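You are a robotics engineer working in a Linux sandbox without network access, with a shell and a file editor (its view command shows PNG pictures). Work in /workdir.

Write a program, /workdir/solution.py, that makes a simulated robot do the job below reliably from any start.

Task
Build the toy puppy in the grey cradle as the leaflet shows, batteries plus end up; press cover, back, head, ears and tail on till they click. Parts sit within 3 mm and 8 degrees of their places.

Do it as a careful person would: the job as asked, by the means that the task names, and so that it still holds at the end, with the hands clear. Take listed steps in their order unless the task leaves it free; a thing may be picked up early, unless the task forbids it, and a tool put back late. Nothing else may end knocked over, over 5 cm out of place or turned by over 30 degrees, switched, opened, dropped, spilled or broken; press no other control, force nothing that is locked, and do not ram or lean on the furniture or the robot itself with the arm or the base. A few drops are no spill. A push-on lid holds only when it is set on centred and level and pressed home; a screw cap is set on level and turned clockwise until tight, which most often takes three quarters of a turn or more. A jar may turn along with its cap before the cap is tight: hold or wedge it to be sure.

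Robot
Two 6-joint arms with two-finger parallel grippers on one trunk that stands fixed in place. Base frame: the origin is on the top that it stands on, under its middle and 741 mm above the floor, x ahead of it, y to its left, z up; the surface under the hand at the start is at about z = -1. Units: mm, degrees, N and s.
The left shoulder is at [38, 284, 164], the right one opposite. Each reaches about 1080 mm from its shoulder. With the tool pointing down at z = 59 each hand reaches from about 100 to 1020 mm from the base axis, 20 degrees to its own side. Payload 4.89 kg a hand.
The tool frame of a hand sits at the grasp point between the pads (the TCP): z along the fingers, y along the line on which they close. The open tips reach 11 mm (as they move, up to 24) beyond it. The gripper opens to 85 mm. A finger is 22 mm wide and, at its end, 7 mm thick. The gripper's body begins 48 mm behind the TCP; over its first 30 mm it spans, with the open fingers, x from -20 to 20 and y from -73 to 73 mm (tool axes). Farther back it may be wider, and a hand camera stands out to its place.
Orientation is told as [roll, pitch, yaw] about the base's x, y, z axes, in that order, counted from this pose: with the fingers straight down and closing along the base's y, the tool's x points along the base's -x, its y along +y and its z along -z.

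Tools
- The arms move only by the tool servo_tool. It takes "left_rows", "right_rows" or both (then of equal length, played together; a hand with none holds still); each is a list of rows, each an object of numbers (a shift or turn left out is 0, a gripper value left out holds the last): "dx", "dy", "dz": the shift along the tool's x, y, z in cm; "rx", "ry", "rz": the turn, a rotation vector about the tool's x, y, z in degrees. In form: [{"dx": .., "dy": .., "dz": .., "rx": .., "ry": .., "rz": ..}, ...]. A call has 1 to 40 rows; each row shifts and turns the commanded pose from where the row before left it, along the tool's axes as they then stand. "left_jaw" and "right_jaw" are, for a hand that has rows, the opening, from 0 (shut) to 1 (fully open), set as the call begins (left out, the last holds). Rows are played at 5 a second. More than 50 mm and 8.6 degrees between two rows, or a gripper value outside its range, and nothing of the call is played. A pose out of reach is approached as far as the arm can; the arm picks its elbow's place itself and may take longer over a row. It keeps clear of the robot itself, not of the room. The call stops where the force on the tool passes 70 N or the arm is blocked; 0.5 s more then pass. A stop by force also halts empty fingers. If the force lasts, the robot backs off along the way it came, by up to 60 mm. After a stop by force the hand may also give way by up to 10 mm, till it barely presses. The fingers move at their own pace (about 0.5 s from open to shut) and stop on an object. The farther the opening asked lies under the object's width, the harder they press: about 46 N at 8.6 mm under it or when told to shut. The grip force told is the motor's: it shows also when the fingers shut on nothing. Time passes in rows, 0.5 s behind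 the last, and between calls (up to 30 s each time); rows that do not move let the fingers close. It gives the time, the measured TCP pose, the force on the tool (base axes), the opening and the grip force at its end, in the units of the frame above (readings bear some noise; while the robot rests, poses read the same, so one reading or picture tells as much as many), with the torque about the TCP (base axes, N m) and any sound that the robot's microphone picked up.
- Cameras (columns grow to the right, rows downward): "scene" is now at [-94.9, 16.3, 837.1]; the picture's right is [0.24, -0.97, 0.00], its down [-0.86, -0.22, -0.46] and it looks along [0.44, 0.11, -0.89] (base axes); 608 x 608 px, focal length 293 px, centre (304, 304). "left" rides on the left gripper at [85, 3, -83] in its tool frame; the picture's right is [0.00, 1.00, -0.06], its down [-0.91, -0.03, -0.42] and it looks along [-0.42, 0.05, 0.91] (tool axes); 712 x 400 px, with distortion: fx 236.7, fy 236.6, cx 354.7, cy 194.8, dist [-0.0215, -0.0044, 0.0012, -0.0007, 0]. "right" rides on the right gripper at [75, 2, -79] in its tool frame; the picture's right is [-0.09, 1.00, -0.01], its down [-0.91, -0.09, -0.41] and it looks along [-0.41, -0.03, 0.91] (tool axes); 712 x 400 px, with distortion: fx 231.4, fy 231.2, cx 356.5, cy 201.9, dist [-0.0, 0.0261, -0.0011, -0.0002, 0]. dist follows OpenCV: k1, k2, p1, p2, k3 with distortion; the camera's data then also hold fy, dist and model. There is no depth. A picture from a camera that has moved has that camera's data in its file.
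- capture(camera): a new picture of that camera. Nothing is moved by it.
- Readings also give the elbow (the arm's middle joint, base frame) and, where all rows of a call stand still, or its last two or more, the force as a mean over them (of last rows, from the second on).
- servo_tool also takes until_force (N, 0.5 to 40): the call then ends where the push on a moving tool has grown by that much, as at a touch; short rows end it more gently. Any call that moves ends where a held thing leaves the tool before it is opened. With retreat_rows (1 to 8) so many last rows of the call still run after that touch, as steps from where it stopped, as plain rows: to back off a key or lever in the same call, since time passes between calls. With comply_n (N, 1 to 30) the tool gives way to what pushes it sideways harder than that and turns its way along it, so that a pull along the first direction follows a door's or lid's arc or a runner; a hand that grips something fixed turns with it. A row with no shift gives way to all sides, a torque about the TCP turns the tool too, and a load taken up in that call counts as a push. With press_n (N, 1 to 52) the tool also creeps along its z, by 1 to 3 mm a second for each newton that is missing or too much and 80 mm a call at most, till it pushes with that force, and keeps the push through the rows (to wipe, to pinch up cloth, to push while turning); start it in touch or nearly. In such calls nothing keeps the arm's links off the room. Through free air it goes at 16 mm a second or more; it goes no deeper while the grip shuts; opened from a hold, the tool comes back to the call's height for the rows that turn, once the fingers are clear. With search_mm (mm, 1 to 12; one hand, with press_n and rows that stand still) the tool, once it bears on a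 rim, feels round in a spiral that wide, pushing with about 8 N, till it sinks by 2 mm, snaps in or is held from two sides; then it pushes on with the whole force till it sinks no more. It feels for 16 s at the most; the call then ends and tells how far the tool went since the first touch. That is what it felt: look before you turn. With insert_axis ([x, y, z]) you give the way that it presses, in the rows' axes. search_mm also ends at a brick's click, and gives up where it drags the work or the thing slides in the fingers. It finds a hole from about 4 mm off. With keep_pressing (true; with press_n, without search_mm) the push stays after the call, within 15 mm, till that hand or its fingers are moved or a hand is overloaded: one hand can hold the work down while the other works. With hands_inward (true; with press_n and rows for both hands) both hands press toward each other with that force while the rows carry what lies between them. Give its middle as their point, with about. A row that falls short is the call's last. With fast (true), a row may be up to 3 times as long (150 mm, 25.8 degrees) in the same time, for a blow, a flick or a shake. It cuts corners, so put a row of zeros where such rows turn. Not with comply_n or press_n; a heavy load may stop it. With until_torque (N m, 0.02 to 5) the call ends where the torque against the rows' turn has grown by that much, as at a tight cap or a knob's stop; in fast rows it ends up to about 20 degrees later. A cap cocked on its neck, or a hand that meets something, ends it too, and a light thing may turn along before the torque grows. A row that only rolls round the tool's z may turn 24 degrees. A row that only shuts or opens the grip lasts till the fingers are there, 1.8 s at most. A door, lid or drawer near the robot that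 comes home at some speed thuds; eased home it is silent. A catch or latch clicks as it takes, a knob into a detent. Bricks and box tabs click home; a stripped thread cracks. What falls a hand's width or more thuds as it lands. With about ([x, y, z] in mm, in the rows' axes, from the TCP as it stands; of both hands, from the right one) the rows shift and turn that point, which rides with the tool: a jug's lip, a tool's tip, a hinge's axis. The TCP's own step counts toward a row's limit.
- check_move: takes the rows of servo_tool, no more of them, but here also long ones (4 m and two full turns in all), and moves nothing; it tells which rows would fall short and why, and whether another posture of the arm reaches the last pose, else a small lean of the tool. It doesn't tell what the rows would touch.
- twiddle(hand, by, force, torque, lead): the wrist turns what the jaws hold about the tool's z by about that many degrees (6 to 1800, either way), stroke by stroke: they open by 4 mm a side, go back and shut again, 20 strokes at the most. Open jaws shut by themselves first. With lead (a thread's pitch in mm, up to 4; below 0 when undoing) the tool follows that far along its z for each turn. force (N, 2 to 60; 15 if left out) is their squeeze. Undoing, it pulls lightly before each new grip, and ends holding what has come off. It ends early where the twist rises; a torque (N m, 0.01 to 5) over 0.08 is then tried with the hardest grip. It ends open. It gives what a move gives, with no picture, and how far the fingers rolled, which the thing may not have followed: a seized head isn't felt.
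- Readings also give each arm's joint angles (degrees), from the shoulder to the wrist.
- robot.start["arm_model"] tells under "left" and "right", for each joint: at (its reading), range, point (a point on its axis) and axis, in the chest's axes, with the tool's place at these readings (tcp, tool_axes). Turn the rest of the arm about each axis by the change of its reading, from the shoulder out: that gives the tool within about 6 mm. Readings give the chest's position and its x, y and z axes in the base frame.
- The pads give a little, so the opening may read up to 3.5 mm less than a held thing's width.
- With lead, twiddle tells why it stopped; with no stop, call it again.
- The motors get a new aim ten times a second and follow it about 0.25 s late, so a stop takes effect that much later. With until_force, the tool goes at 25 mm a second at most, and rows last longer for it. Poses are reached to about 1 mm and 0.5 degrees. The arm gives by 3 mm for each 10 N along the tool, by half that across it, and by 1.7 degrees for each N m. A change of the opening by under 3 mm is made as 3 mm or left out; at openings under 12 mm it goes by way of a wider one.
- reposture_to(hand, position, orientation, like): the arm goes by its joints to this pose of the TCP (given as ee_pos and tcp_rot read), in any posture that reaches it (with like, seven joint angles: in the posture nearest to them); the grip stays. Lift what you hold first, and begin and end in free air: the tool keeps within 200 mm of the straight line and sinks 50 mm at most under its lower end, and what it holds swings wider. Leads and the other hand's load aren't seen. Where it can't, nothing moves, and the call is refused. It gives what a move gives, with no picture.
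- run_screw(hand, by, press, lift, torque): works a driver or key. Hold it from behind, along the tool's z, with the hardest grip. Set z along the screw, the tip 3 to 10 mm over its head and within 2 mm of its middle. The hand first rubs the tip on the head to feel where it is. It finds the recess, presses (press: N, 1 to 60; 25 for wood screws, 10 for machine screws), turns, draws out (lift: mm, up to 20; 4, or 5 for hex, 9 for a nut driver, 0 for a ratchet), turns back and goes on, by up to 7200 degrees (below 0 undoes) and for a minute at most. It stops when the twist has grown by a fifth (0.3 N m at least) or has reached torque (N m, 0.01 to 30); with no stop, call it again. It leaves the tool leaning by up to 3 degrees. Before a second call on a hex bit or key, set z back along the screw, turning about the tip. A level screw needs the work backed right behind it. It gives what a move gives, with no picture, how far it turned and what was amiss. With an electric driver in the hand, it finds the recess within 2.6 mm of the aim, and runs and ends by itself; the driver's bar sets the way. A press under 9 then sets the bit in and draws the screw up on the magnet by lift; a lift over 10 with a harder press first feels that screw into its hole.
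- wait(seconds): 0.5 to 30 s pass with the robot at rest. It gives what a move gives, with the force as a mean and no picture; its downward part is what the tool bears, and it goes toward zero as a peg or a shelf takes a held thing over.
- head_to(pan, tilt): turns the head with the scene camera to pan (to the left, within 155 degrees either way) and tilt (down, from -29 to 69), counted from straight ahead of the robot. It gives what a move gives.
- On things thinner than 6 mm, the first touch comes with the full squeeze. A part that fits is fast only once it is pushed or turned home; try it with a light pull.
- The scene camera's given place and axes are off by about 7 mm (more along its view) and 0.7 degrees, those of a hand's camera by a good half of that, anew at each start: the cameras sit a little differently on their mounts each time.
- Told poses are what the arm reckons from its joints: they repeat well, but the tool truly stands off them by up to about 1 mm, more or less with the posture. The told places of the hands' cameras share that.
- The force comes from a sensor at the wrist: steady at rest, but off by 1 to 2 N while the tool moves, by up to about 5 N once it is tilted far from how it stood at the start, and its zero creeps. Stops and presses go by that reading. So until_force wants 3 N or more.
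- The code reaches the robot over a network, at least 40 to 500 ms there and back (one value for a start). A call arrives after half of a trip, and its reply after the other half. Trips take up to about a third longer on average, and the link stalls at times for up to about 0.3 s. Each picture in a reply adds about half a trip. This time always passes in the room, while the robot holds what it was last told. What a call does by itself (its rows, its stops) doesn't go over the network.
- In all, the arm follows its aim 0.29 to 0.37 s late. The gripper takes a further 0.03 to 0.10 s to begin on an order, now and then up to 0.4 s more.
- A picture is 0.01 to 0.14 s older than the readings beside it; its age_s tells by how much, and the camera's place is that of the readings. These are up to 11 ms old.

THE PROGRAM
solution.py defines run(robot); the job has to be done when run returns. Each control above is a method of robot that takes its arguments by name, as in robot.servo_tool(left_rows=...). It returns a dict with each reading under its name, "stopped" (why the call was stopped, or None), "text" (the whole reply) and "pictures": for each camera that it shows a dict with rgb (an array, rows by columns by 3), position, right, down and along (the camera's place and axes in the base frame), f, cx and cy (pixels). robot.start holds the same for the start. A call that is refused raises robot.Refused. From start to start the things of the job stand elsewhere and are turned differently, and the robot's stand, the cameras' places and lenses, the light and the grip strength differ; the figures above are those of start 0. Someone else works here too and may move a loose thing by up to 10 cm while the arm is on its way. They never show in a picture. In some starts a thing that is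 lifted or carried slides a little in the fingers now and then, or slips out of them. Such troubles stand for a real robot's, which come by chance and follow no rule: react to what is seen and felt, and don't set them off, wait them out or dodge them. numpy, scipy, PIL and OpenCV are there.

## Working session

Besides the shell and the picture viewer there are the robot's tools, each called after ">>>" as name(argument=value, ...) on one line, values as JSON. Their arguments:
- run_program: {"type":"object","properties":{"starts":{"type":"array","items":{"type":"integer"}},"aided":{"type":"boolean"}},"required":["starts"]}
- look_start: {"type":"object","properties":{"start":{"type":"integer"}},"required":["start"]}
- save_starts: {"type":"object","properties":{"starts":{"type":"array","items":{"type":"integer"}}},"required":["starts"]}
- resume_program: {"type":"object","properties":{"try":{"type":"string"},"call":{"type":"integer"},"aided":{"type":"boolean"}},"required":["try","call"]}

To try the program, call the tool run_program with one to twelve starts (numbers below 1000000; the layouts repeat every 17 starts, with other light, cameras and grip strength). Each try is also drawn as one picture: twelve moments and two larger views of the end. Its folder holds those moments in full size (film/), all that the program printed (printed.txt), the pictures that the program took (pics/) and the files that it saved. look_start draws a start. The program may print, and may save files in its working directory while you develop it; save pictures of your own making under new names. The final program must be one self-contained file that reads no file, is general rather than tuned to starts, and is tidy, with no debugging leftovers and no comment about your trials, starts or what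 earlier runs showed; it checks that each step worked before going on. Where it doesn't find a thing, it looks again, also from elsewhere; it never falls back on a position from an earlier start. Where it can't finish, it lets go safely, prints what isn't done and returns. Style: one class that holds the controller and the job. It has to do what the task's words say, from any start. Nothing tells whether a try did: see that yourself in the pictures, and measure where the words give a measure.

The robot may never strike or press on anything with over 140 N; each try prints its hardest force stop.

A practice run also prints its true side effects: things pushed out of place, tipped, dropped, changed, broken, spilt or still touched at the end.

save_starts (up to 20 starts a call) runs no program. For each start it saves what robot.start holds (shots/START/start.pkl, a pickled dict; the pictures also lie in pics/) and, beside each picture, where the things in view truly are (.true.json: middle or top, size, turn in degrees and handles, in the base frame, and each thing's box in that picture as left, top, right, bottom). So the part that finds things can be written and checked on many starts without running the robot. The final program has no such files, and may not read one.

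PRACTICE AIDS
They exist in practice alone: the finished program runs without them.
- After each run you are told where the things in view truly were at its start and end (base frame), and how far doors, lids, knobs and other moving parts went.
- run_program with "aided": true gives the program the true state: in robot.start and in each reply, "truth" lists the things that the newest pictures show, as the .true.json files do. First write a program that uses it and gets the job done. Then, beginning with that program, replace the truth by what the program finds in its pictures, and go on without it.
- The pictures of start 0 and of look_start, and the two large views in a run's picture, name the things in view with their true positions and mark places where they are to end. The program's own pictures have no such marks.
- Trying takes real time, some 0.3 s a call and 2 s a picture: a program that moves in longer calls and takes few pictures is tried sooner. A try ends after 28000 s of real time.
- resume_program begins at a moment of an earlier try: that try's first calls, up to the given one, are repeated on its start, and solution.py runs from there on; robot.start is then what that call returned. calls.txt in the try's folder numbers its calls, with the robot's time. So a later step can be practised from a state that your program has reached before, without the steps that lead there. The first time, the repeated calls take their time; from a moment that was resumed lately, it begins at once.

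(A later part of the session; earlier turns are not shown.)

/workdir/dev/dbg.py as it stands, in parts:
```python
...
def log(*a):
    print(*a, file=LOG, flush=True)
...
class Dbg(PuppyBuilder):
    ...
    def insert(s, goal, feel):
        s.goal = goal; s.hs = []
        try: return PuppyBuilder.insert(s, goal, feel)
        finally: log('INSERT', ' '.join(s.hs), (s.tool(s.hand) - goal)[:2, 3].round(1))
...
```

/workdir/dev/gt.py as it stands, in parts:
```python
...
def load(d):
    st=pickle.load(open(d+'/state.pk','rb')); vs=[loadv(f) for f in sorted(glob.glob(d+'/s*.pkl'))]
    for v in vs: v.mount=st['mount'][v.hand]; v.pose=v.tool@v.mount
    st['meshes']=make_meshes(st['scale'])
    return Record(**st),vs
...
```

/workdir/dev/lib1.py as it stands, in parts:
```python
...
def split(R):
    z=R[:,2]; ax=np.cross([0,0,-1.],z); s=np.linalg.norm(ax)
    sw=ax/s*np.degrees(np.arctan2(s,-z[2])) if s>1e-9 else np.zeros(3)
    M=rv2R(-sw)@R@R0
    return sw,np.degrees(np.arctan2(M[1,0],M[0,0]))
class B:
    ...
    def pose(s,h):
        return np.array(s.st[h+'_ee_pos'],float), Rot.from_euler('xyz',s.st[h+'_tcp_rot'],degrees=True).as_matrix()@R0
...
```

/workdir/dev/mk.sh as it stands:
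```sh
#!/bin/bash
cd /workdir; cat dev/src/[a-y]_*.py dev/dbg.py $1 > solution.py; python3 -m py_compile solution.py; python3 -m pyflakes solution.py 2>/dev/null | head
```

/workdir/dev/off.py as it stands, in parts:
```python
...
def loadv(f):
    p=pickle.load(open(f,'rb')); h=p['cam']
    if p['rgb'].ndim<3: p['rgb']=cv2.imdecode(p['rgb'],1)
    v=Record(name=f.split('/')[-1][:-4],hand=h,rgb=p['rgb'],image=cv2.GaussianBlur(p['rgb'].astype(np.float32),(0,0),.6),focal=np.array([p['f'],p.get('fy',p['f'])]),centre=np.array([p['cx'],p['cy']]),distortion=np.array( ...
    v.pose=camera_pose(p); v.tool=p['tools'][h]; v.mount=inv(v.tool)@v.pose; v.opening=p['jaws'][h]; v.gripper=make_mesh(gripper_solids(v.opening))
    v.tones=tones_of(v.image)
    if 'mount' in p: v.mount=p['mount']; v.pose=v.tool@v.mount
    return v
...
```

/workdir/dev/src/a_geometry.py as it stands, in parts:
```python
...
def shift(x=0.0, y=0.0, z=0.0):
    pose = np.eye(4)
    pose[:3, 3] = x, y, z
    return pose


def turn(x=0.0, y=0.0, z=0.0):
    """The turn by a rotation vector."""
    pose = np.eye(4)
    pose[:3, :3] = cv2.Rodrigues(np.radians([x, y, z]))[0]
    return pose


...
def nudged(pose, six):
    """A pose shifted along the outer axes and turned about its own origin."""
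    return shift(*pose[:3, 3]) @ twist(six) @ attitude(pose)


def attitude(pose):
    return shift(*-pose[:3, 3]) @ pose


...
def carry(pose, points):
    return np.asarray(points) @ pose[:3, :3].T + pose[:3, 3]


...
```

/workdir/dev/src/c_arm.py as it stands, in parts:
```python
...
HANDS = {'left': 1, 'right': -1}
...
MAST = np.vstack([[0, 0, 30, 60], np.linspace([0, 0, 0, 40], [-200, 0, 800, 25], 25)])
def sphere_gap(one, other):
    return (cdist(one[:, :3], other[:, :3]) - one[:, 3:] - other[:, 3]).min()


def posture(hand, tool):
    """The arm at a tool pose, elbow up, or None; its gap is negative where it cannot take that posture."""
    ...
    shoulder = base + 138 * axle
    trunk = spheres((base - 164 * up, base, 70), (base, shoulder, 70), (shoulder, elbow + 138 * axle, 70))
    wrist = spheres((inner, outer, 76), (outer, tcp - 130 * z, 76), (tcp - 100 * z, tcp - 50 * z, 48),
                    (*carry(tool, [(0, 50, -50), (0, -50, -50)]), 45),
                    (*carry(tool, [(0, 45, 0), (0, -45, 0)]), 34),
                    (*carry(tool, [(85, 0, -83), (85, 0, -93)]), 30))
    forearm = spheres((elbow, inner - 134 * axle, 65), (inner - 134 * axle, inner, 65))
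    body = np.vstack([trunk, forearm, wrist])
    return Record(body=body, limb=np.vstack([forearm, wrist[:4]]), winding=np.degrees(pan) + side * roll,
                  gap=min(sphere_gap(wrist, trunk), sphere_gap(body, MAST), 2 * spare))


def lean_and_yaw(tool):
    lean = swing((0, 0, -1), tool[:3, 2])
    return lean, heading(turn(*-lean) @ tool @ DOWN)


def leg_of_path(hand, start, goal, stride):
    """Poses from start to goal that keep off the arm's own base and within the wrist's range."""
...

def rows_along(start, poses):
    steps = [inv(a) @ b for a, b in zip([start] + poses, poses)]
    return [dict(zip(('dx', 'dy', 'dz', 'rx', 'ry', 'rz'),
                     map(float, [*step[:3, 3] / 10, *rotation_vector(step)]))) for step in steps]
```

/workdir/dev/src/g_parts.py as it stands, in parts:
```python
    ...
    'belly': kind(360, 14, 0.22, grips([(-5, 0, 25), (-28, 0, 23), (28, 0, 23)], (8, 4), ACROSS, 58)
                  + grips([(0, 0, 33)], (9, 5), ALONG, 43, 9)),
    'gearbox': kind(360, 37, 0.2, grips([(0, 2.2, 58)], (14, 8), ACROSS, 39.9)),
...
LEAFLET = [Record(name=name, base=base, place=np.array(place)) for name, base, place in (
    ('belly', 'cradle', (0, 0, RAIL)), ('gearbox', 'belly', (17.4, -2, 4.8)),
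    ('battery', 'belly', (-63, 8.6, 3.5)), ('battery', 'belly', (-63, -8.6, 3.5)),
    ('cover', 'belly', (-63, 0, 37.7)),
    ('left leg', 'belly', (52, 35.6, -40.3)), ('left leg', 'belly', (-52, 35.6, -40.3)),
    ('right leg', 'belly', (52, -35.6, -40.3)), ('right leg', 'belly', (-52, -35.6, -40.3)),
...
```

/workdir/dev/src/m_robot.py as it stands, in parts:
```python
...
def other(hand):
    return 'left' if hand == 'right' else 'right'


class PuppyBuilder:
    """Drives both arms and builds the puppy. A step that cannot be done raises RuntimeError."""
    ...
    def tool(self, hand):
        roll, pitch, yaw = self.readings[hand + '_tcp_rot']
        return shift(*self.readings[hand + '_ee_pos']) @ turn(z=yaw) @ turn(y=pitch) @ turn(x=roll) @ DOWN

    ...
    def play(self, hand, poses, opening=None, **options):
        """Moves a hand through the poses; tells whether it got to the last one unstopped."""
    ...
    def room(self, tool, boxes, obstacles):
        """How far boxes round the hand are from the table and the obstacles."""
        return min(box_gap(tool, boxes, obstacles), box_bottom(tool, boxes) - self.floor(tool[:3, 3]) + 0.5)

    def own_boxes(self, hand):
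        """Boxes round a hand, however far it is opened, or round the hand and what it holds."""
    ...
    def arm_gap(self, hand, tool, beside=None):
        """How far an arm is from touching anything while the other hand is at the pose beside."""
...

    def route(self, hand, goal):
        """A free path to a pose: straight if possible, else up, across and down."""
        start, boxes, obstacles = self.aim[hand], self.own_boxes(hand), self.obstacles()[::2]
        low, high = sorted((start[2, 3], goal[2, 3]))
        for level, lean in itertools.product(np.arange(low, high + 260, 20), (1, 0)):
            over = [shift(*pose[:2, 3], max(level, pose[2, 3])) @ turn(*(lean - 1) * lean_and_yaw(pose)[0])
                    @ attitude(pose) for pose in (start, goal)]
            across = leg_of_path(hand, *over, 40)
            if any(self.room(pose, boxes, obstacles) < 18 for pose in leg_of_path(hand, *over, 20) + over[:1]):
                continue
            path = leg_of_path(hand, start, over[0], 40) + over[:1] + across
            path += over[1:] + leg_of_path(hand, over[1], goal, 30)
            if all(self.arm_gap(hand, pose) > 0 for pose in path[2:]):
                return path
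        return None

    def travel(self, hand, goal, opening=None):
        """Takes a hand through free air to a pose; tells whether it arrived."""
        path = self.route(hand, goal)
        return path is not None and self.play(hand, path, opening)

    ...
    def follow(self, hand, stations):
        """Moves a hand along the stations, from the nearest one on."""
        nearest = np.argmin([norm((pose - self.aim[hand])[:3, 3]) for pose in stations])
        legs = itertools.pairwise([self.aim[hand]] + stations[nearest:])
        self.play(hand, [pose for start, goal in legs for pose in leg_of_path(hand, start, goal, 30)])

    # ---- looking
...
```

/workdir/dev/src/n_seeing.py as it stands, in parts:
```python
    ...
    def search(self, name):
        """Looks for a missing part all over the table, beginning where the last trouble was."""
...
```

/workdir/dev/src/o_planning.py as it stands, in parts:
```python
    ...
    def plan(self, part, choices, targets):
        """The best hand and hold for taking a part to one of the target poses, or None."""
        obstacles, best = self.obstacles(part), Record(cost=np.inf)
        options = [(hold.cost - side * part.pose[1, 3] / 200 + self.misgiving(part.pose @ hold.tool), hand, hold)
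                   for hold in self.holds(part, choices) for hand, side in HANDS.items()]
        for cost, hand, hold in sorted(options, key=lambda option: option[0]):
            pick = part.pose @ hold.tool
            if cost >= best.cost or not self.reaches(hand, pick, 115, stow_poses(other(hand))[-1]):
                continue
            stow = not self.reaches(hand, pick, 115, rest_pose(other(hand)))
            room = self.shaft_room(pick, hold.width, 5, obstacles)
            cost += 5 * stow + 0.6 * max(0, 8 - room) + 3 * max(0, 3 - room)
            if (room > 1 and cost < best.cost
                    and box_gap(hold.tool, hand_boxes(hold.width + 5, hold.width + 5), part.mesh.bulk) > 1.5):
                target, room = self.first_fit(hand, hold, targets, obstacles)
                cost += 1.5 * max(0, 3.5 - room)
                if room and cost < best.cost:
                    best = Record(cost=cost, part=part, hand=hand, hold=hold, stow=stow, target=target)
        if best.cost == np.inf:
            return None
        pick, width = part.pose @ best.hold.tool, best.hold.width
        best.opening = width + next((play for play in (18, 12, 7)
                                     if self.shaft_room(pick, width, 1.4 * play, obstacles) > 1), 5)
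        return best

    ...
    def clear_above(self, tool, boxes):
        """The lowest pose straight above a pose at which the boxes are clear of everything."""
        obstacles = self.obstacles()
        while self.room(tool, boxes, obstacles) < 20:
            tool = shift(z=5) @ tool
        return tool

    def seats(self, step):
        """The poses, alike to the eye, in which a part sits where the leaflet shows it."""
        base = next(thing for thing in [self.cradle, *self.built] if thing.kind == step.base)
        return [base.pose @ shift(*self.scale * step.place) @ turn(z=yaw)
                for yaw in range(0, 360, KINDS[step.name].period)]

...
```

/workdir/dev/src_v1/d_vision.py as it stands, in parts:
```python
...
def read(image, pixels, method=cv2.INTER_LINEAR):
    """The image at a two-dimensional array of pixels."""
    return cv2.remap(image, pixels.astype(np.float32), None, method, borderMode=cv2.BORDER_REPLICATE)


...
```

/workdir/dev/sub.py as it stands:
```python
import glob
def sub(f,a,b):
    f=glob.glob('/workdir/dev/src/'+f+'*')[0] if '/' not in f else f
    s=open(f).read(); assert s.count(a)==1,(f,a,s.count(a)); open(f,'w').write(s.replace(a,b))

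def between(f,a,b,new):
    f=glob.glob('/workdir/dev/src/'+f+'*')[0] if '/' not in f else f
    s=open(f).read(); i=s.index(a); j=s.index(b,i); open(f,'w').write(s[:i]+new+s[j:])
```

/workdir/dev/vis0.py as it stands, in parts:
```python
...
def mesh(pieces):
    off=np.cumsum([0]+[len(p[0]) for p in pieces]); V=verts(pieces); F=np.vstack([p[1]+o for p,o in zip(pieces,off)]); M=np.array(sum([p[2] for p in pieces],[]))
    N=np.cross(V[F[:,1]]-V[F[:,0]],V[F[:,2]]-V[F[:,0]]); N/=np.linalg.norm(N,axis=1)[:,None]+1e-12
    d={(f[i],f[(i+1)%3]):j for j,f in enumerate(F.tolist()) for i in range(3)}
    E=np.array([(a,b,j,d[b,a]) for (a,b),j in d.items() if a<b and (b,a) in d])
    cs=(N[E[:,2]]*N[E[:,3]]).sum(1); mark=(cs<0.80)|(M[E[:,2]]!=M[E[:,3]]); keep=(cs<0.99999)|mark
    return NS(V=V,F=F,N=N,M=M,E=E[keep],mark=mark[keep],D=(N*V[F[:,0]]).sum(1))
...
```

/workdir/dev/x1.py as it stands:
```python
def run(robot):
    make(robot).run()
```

```bash
cd /workdir; cat > /tmp/e.py <<'E'
exec(open('/workdir/dev/sub.py').read())
sub('o_',"cost += 1.5 * max(0, 3.5 - room)","cost += 3 * max(0, 2 - room)")
sub('g_',"ALONG, 43, 9))","ALONG, 45, 12))")
sub('c_',"return Record(body=body, limb","return Record(body=body, trunk=trunk, limb")
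E
python3 /tmp/e.py; cat > /tmp/r.py <<'E'
exec(open('dev/gt.py').read())
st,vs=load('runs/011_start16'); m=st.meshes['belly']; v=loadv('runs/015_start16/s020.pkl'); H=v.raw['held'][2]
A=v.tool; B=loadv('runs/015_start16/s021.pkl').tool
for p in leg_of_path('left',shift(z=23)@A,B,40)[::2]:
    P=carry(p@H,m.cloud); print(p[:3,3].round(),round(lean_and_yaw(p)[1]),round(sphere_gap(np.insert(P,3,0,axis=1),posture('left',p).trunk)),round(cdist(P,st.furniture).min()),end=' | ')
E
python3 /tmp/r.py; python3 -c "
import pickle;s=pickle.load(open('shots/0/start.pkl','rb'));print(str(s['arm_model']['left'])[:900])"
```

```text
[239. 410. 148.] -176 5 228 | [247. 397. 148.] 168 1 237 | [254. 383. 148.] 152 -1 232 | [260. 369. 148.] 137 3 205 | [265. 355. 148.] 121 11 175 | [269. 341. 148.] 105 20 153 | [273. 327. 148.] 90 28 141 | [276. 313. 148.] 74 40 134 | [279. 299. 148.] 58 52 134 | [282. 286. 148.] 43 69 145 | [284. 273. 148.] 27 91 161 | [286. 260. 148.] 12 114 180 | [287. 247. 148.] -4 139 178 | [289. 235. 148.] -20 147 157 | [291. 223. 148.] -35 142 138 | [292. 211. 148.] -51 135 128 | [293. 199. 148.] -67 130 125 | [294. 188. 148.] -82 130 127 | [295. 177. 148.] -98 136 127 | [292. 171. 148.] -114 140 134 | [293. 160. 148.] -129 147 144 | [296. 148. 148.] -145 162 156 | [299. 135. 148.] -161 183 172 | [301. 123. 148.] -176 207 181 | {'at': [9.11, -0.68, 0.0, 90.17, 89.48, 90.04, 9.1], 'range': [[-170.0, 170.0], [-95.0, 112.0], [0.0, 0.0], [2.0, 164.0], [-66.0, 273.0], [-170.0, 170.0], [-175.0, 175.0]], 'point': [[60.0, 420.0, 0.0], [38.1, 283.7, 0.0], [38.1, 283.7, 0.0], [53.9, 413.9, 425.0], [440.9, 351.8, 428.5], [420.8, 226.4, 428.5], [519.6, 210.7, 328.5]], 'axis': [[0.0, 0.0, -1.0], [0.1584, 0.9874, 0.0], [0.0, 0.0, 0.0], [0.1584, 0.9874, 0.0], [-0.1584, -0.9874, 0.0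], [0.9874, -0.1584, -0.0001], [0.0, -0.0008, 1.0]], 'slides': [False, False, False, False, False, False, False], 'tcp': [519.6, 210.8, 186.5], 'tool_axes': [[-1.0, 0.0001, 0.0], [0.0001, 1.0, 0.0008], [0.0, 0.0008, -1.0]]}
```

```bash
cd /workdir; cat > /tmp/e.py <<'E'
exec(open('/workdir/dev/sub.py').read())
between('m_',"    def route(","    def travel(",'''    def load_gap(self, hand, tool):
        """How far a part held at a tool pose is from the arms' bases and the mast."""
        if not self.held or self.held.hand != hand:
            return np.inf
        arms = posture(hand, tool), posture(other(hand), self.aim[other(hand)])
        load = np.insert(carry(tool @ self.held.pose, self.held.part.mesh.bulk[::20]), 3, 0, axis=1)
        return sphere_gap(load, np.vstack([MAST] + [arm.trunk for arm in arms if arm]))

    def route(self, hand, goal):
        """A free path to a pose: up as little as needed, across, if need be by the table's middle, and down."""
        start, boxes, obstacles = self.aim[hand], self.own_boxes(hand), self.obstacles()[::2]
        low, high = sorted((start[2, 3], goal[2, 3]))
        least = min(15, self.load_gap(hand, start) - 5, self.load_gap(hand, goal) - 5)
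        for level, lean, detour in itertools.product(np.arange(low, high + 260, 20), (1, 0), (False, True)):
            over = [shift(*pose[:2, 3], max(level, pose[2, 3])) @ turn(*(lean - 1) * lean_and_yaw(pose)[0])
                    @ attitude(pose) for pose in (start, goal)]
            if detour:
                over[1:1] = [shift(370, 200 * HANDS[hand], pose[2, 3]) @ attitude(pose) for pose in over]
            if all(self.room(pose, boxes, obstacles) > 18 for pose in over + path_through(hand, over, 20)):
                path = path_through(hand, [start, over[0], *over, over[-1], goal], 40)
                if all(self.arm_gap(hand, pose) > 0 and self.load_gap(hand, pose) > least for pose in path[2:]):
                    return path
        return None

''')
sub('c_',"def rows_along(",'''def path_through(hand, stations, stride):
    return [pose for start, goal in itertools.pairwise(stations) for pose in leg_of_path(hand, start, goal, stride)]


def rows_along(''')
sub('m_',"""        legs = itertools.pairwise([self.aim[hand]] + stations[nearest:])
        self.play(hand, [pose for start, goal in legs for pose in leg_of_path(hand, start, goal, 30)])
""","""        self.play(hand, path_through(hand, [self.aim[hand]] + stations[nearest:], 30))
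""")
sub('m_',"[shift(370, 200 * HANDS[hand], pose[2, 3]) @ attitude(pose) for pose in over]","[swung_to(hand, pose, 370, 200 * HANDS[hand]) for pose in over]")
sub('c_',"def lean_and_yaw(",'''def swung_to(hand, tool, x, y):
    """The tool over another point of the table, with the wrist rolled as before."""
    moved = shift(x, y, tool[2, 3]) @ attitude(tool)
    before, after = posture(hand, tool), posture(hand, moved)
    return nudged(moved, (0, 0, 0, 0, 0, after.pan - before.pan)) if before else moved


def lean_and_yaw(''')
sub('c_',"limb=np.vstack([forearm, wrist[:4]]), winding=np.degrees(pan) + side * roll,","limb=np.vstack([forearm, wrist[:4]]),\n                  pan=np.degrees(pan), winding=np.degrees(pan) + side * roll,")
E
python3 /tmp/e.py;  ls -d runs/01[12]_start{16,2,5,7} 2>/dev/null| OMP_NUM_THREADS=1 xargs -P2 -n2 python3 dev/t6.py; bash dev/mk.sh dev/x1.py
cat > /tmp/v.py <<'E'
exec(open('dev/off.py').read())
ims=[]
for d in sorted(glob.glob('runs/01[12]_start*')):
    st=pickle.load(open(d+'/state.pk','rb')); best=None
    for f in sorted(glob.glob(d+'/s*.pkl')):
        p=pickle.load(open(f,'rb'))
        for t in p['truth']:
            if 'leaflet' in t['name']: L=t
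    print(d,{k:v for k,v in L.items() if k in('centre','size','yaw','tilt')})
E
python3 /tmp/v.py | head -4
```

```text
start5 bel:r0/w60/8S  35
start16 bel:l-12/w48/13 NOROUTE3-belly cov:r0/w43/4 ear:r25/w14/5  38
start2 bel:l38/w57/6 ASIDE lef:r0/w18/-1 [ 198. -105.]ear:r12/w13/4 ear:l0/w13/9S  23
start7 lef:r-25/w32/13S ear:l12/w13/4 ear:r0/w14/9S  34
runs/011_start16 {'centre': [593.0, 49.0, 127.0], 'size': [409.0, 188.0, 258.0], 'yaw': -81.0, 'tilt': 0}
runs/012_start0 {'centre': [636.0, 19.0, 127.0], 'size': [404.0, 185.0, 255.0], 'yaw': -92.0, 'tilt': 0}
runs/012_start1 {'centre': [660.0, 32.0, 119.0], 'size': [403.0, 185.0, 254.0], 'yaw': -101.0, 'tilt': 0}
runs/012_start10 {'centre': [632.0, -135.0, 129.0], 'size': [435.0, 199.0, 275.0], 'yaw': -90.0, 'tilt': 0}
```

>>> run_program(starts=[16,8,9,10], aided=true)

```text
start 16: the program ran to its end; ended at 194 s after 58 calls; force stops 0; side effects: none; picture: runs/016_start16/film.png
truly, at the start (base frame, mm): belly shell middle [226.0, 416.0, 24.0], turned -79.0 degrees; tested gearbox middle [313.0, 373.0, 44.0], turned 12.0 degrees; green battery middle [322.0, -103.0, 29.0], turned 66.0 degrees; green battery middle [352.0, -120.0, 29.0], turned -57.0 degrees; left leg middle [174.0, -86.0, 43.0], turned 45.0 degrees; left leg middle [259.0, -83.0, 43.0], turned 84.0 degrees; right leg middle [162.0, -185.0, 43.0], turned 175.0 degrees; right leg middle [225.0, -177.0, 43.0], turned -129.0 degrees; red collar middle [345.0, -271.0, 7.0], turned 76.0 degrees; battery cover middle [355.0, -192.0, 13.0], turned -136.0 degrees; back shell middle [371.0, 480.0, 47.0], turned 106.0 degrees; puppy head middle [287.0, 507.0, 30.0], turned 115.0 degrees; puppy tail middle [271.0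, -232.0, 27.0], turned 58.0 degrees; body tray middle [304.0, 443.0, 4.0], turned -71.0 degrees
truly, at the end (base frame, mm): belly shell middle [226.0, 415.0, 24.0], turned -79.0 degrees; tested gearbox middle [313.0, 373.0, 44.0], turned 12.0 degrees; green battery middle [322.0, -103.0, 29.0], turned 66.0 degrees; green battery middle [352.0, -120.0, 29.0], turned -57.0 degrees; left leg middle [174.0, -86.0, 43.0], turned 45.0 degrees; left leg middle [259.0, -83.0, 43.0], turned 84.0 degrees; right leg middle [162.0, -185.0, 43.0], turned 175.0 degrees; right leg middle [225.0, -177.0, 43.0], turned -129.0 degrees; red collar middle [345.0, -271.0, 7.0], turned 76.0 degrees; battery cover middle [355.0, -192.0, 13.0], turned -136.0 degrees; back shell middle [371.0, 481.0, 47.0], turned 106.0 degrees; puppy head middle [287.0, 507.0, 30.0], turned 115.0 degrees; brown ear middle [157.0, -263.0, 18.0], turned -12.0 degrees; brown ear middle [207.0, -223.0, 18.0], turned -80.0 degrees; puppy tail middle [271.0, -232.0, 27.0], turned 58.0 degrees; body tray middle [304.0, 443.0, 4.0], turned -71.0 degrees
belly: the left hand did not get to its place; trying again
belly: the left hand did not get to its place; trying again
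belly: the left hand did not get to its place; trying again
belly: the left hand did not get to its place; trying again
belly: the left hand did not get to its place; trying again
belly: the left hand did not get to its place; trying again
belly: the left hand did not get to its place; trying again
belly: the left hand did not get to its place; trying again
belly: the left hand did not get to its place; trying again
Stopped: the belly could not be fitted
Not done: belly not fitted, gearbox not fitted, battery not fitted, battery not fitted, cover not fitted, left leg not fitted, left leg not fitted, right leg not fitted, right leg not fitted, back not fitted, tail not fitted, collar not fitted, head not fitted, ear not fitted, ear not fitted

start 8: the program ran to its end; ended at 1124 s after 449 calls; force stops 0; side effects: none; picture: runs/016_start8/film.png
truly, at the start (base frame, mm): belly shell middle [249.0, -395.0, 21.0], turned 88.0 degrees; tested gearbox middle [337.0, -462.0, 41.0], turned -33.0 degrees; green battery middle [436.0, 298.0, 26.0], turned -48.0 degrees; green battery middle [397.0, 226.0, 26.0], turned -57.0 degrees; left leg middle [313.0, 254.0, 39.0], turned -9.0 degrees; left leg middle [351.0, 297.0, 39.0], turned 35.0 degrees; right leg middle [273.0, 286.0, 39.0], turned -112.0 degrees; right leg middle [305.0, 359.0, 39.0], turned -180.0 degrees; red collar middle [357.0, 106.0, 5.0], turned 68.0 degrees; battery cover middle [412.0, 181.0, 10.0], turned -102.0 degrees; back shell middle [421.0, -414.0, 43.0], turned 83.0 degrees; puppy head middle [331.0, -329.0, 27.0], turned 124.0 degrees; brown ear middle [201.0, 254.0, 15.0], turned -144.0 degrees; brown ear middle [263.0, 192.0, 15.0], turned 178.0 degrees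; puppy tail middle [303.0, 159.0, 24.0], turned -75.0 degrees; puppy leaflet middle [614.0, -204.0, 124.0], turned -83.0 degrees
truly, at the end (base frame, mm): belly shell middle [326.0, -83.0, 66.0], turned -89.0 degrees; left leg middle [290.0, -132.0, 44.0], turned -90.0 degrees; left leg middle [289.0, -27.0, 44.0], turned -89.0 degrees; right leg middle [362.0, -132.0, 44.0], turned -88.0 degrees; right leg middle [360.0, -25.0, 44.0], turned -89.0 degrees; red collar middle [325.0, -27.0, 144.0], turned 138.0 degrees; back shell middle [326.0, -83.0, 119.0], turned -89.0 degrees; puppy head middle [324.0, -15.0, 176.0], turned -88.0 degrees; brown ear middle [338.0, -29.0, 211.0], turned 92.0 degrees; brown ear middle [312.0, -30.0, 211.0], turned 93.0 degrees; puppy tail middle [327.0, -148.0, 164.0], turned -88.0 degrees; body tray middle [337.0, -407.0, 3.0], turned -95.0 degrees
The puppy is built.

start 9: the program ran to its end; ended at 1096 s after 447 calls; force stops 0; side effects: none; picture: runs/016_start9/film.png
truly, at the start (base frame, mm): belly shell middle [262.0, 311.0, 21.0], turned 102.0 degrees; tested gearbox middle [361.0, 249.0, 38.0], turned -128.0 degrees; green battery middle [425.0, -113.0, 25.0], turned 135.0 degrees; green battery middle [419.0, -164.0, 25.0], turned -140.0 degrees; left leg middle [345.0, -115.0, 37.0], turned 142.0 degrees; left leg middle [325.0, -218.0, 37.0], turned 69.0 degrees; right leg middle [247.0, -152.0, 37.0], turned -139.0 degrees; right leg middle [228.0, -219.0, 37.0], turned 131.0 degrees; red collar middle [423.0, -307.0, 6.0], turned -89.0 degrees; battery cover middle [445.0, -234.0, 11.0], turned -144.0 degrees; back shell middle [411.0, 352.0, 41.0], turned 107.0 degrees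; puppy head middle [316.0, 420.0, 26.0], turned 172.0 degrees; brown ear middle [214.0, -284.0, 16.0], turned -165.0 degrees; brown ear middle [312.0, -260.0, 16.0], turned 7.0 degrees; puppy tail middle [364.0, -265.0, 24.0], turned 52.0 degrees; puppy leaflet middle [608.0, -94.0, 121.0], turned -85.0 degrees
truly, at the end (base frame, mm): belly shell middle [300.0, 26.0, 61.0], turned -89.0 degrees; left leg middle [268.0, -20.0, 41.0], turned -86.0 degrees; left leg middle [266.0, 77.0, 41.0], turned -88.0 degrees; right leg middle [334.0, -18.0, 41.0], turned -89.0 degrees; right leg middle [331.0, 79.0, 41.0], turned -89.0 degrees; back shell middle [300.0, 26.0, 110.0], turned -89.0 degrees; puppy head middle [298.0, 88.0, 162.0], turned -88.0 degrees; brown ear middle [311.0, 75.0, 193.0], turned -88.0 degrees; brown ear middle [287.0, 74.0, 193.0], turned 93.0 degrees; puppy tail middle [301.0, -33.0, 150.0], turned -89.0 degrees; body tray middle [340.0, 327.0, 4.0], turned -69.0 degrees
The puppy is built.

start 10: the program ran to its end; ended at 1157 s after 476 calls; force stops 0; side effects: none; picture: runs/016_start10/film.png
truly, at the start (base frame, mm): belly shell middle [149.0, 191.0, 18.0], turned 90.0 degrees; tested gearbox middle [247.0, 161.0, 38.0], turned -144.0 degrees; green battery middle [459.0, -337.0, 23.0], turned -142.0 degrees; green battery middle [423.0, -380.0, 23.0], turned -106.0 degrees; left leg middle [352.0, -384.0, 37.0], turned -102.0 degrees; left leg middle [228.0, -358.0, 37.0], turned 144.0 degrees; right leg middle [378.0, -307.0, 37.0], turned -79.0 degrees; right leg middle [281.0, -292.0, 37.0], turned -86.0 degrees; red collar middle [364.0, -501.0, 1.0], turned 17.0 degrees; battery cover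 middle [418.0, -438.0, 7.0], turned 99.0 degrees; back shell middle [337.0, 202.0, 41.0], turned 103.0 degrees; puppy head middle [243.0, 294.0, 24.0], turned -154.0 degrees; brown ear middle [209.0, -429.0, 12.0], turned 9.0 degrees; brown ear middle [254.0, -458.0, 12.0], turned 6.0 degrees; puppy tail middle [323.0, -460.0, 21.0], turned -69.0 degrees; puppy leaflet middle [632.0, -135.0, 129.0], turned -90.0 degrees
truly, at the end (base frame, mm): belly shell middle [310.0, -82.0, 66.0], turned -88.0 degrees; left leg middle [271.0, -23.0, 42.0], turned -88.0 degrees; left leg middle [275.0, -135.0, 42.0], turned -88.0 degrees; right leg middle [346.0, -21.0, 42.0], turned -88.0 degrees; right leg middle [350.0, -132.0, 42.0], turned -87.0 degrees; red collar middle [308.0, -22.0, 148.0], turned 9.0 degrees; back shell middle [310.0, -82.0, 121.0], turned -88.0 degrees; puppy head middle [308.0, -11.0, 181.0], turned -88.0 degrees; brown ear middle [322.0, -25.0, 218.0], turned -89.0 degrees; brown ear middle [294.0, -26.0, 218.0], turned -85.0 degrees; puppy tail middle [313.0, -150.0, 168.0], turned -88.0 degrees; limb tray middle [328.0, -397.0, -2.0], turned -114.0 degrees
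The puppy is built.
```

```bash
cd /workdir; cat > dev/sm.py <<'E'
import sys,re,glob
import numpy as np
# short summary: only what is out of the ordinary
for d in sys.argv[1:]:
    print('==',d); k=''; worst=[0,0,9]; clicks=[]
    for l in open(d+'/log.txt'):
        l=' '.join(l.split()).replace('[ ','[').replace(' ]',']'); V=[np.array(re.findall(r'-?[\d.]+(?:e-?\d+)?',x),float) for x in re.findall(r'\[([-\d. ,e]*)\]',l)]
        if l.startswith('PLAN'): k=re.match(r'PLAN (#\d+) \S+ \S+ ([a-z ]+) ',l).expand(r'\1 \2')
        elif l.startswith('INSERT'):
            m=re.search(r'(\d+)\((\d+)\):\S+\*',l); clicks+=[k.split()[1][:2]+(m[2] if m else '')]*bool(m)
            t=re.search(r'touch:(\S+)',l)
            if not t or abs(float(t[1]))>(9.5 if 'head' in k else 2.6) or '45(' in l: print(k,l[:170])
        elif l.startswith('INSPECT'):
            worst=[max(worst[0],np.linalg.norm(V[0])),max(worst[1],np.linalg.norm(V[1])),min(worst[2],V[2].max())]
            if 'False' in l or np.linalg.norm(V[0])>1.8 or np.linalg.norm(V[1])>4 or V[2].max()<1: print(k,l[:150])
        elif l.startswith('LINE'):
            if np.linalg.norm(V[1])>1.5 or np.linalg.norm(V[2])>2.5 or V[0].max()<1 or len(V[0])<2: print(k,l[:150])
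        elif l.startswith(('TRACK','TROUBLE','SURVEY','PRESS','File','NOTE')) or 'Error' in l: print(k,l[:130])
        elif ' NOT ' in l and 'FORCE' not in l or l.endswith('NOT'): print(k,l[:250])
    print('worst',np.round(worst,1),' '.join(clicks))
E
python3 dev/sm.py runs/016_start{8,9,10}; sed -n '/PLAN #42/,/TROUBLE/p' runs/016_start16/log.txt | sed -E 's/  */ /g' | cut -c1-170 | tail -4
cat > /tmp/r.py <<'E'
exec(open('dev/off.py').read())
import __main__
b=PuppyBuilder.__new__(PuppyBuilder); b.__dict__.update(pickle.load(open(sorted(glob.glob('runs/016_start16/state_5*.pk'))[0],'rb'))); b.readings={'left_grip_width':48}
h='left'; A=b.aim[h]; G=b.clear_above(shift(z=30)@b.seats(LEAFLET[0])[0]@inv(b.held.pose),b.own_boxes(h))
over=[shift(*p[:2,3],170)@attitude(p) for p in (A,G)]; over[1:1]=[swung_to(h,p,370,200) for p in over]
for p in [A]+path_through(h,[A]+over,40)[::3]: print(p[:3,3].round(),round(lean_and_yaw(p)[1]),round(b.arm_gap(h,p)),round(posture(h,p).gap),round(b.load_gap(h,p)),round(b.room(p,b.own_boxes(h),b.obstacles())),end=' | ')
E
python3 /tmp/r.py
```

```text
== runs/016_start8
#42 belly TRACK belly first 2.07 best 2.07 [0.1 0.2 2.3] [0.1 -0.4 -0.]
#197 left leg LINE [1.74, 1.68, 1.7, 1.57, 1.54] [0.3 -0.1 -1.7] [2. 1.1 0.2]
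#247 right leg TRACK right leg first 2.02 best 2.02 [0.4 -0.2 -1.2] [2.9 1.6 0.8]
worst [0.9 1.5 1.8] co16 ba36 ta30 he34 ea30 ea23
== runs/016_start9
worst [1.1 1.  1.8] co15 ba36 ta23 he27 ea22 ea30
== runs/016_start10
#117 battery INSERT touch:36.8 8(7):36.8 14(13):36.8 22(20):36.2 1(3):36.3 [-0.1 0.3]
#117 battery TRACK battery first 1.69 best 1.72 [0.3 -0.1 -0.1] [0.1 -4.7 -0.]
#155 cover TRACK cover first 0.90 best 0.99 [0. 0. 0.] [-0. -0. 0.]
#155 cover TRACK cover first 1.25 best 1.26 [0.9 -0.2 1.9] [-0.2 2.4 -0.]
#342 collar TRACK collar first 2.00 best 2.14 [-1.5 -0.4 1.5] [0. -1.7 -0.]
#367 head TRACK head first 2.01 best 2.03 [-0.5 0.3 -1.4] [-0.4 -1.4 3.]
#395 ear TRACK ear first 0.46 best 2.00 [1.3 -0.5 4.6] [-0. -4.3 0.3]
#423 ear SURVEY [405. -435. 13.] ['ear']
#423 ear SURVEYED [] []
worst [1.6 2.8 1.6] co16 ba29 ta23 he20 ea15 ea16
 #51 t154 l 6 [233.3 416.5 119.4] lean [-2.4 11.9] yaw -168.5 err [0.8 0.3 0.4] F [-0.3 -0.5 -2.7] w 48.1 
 look s020 left #52
 track belly first 1.79 best 1.79 [0. 0. 0.] [-0. 0. 0.]
TROUBLE #52 RuntimeError('the left hand did not get to its place')
[234. 417. 120.] -168 8 8 26 20 | [234. 417. 145.] -168 11 11 11 25 | [278. 360. 170.] 179 17 17 69 20 | [327. 277. 170.] 160 12 12 157 29 | [370. 200. 170.] 141 23 23 233 42 | [370. 200. 170.] 118 71 71 208 50 | [370. 200. 170.] 95 84 84 192 59 | [370. 200. 170.] 71 84 84 193 59 | [370. 200. 170.] 48 84 84 195 56 | [370. 200. 170.] 25 83 83 206 51 | [370. 200. 170.] 1 83 83 227 49 | [370. 200. 170.] -22 82 82 242 51 | [370. 200. 170.] -46 82 82 211 53 | [370. 200. 170.] -69 82 82 190 56 | [370. 200. 170.] -92 81 81 184 59 | [370. 200. 170.] -116 81 81 181 59 | [370. 200. 170.] -139 81 81 189 51 | [370. 200. 170.] -162 38 38 208 50 | [300. 123. 170.] -176 41 41 208 42 | 
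```

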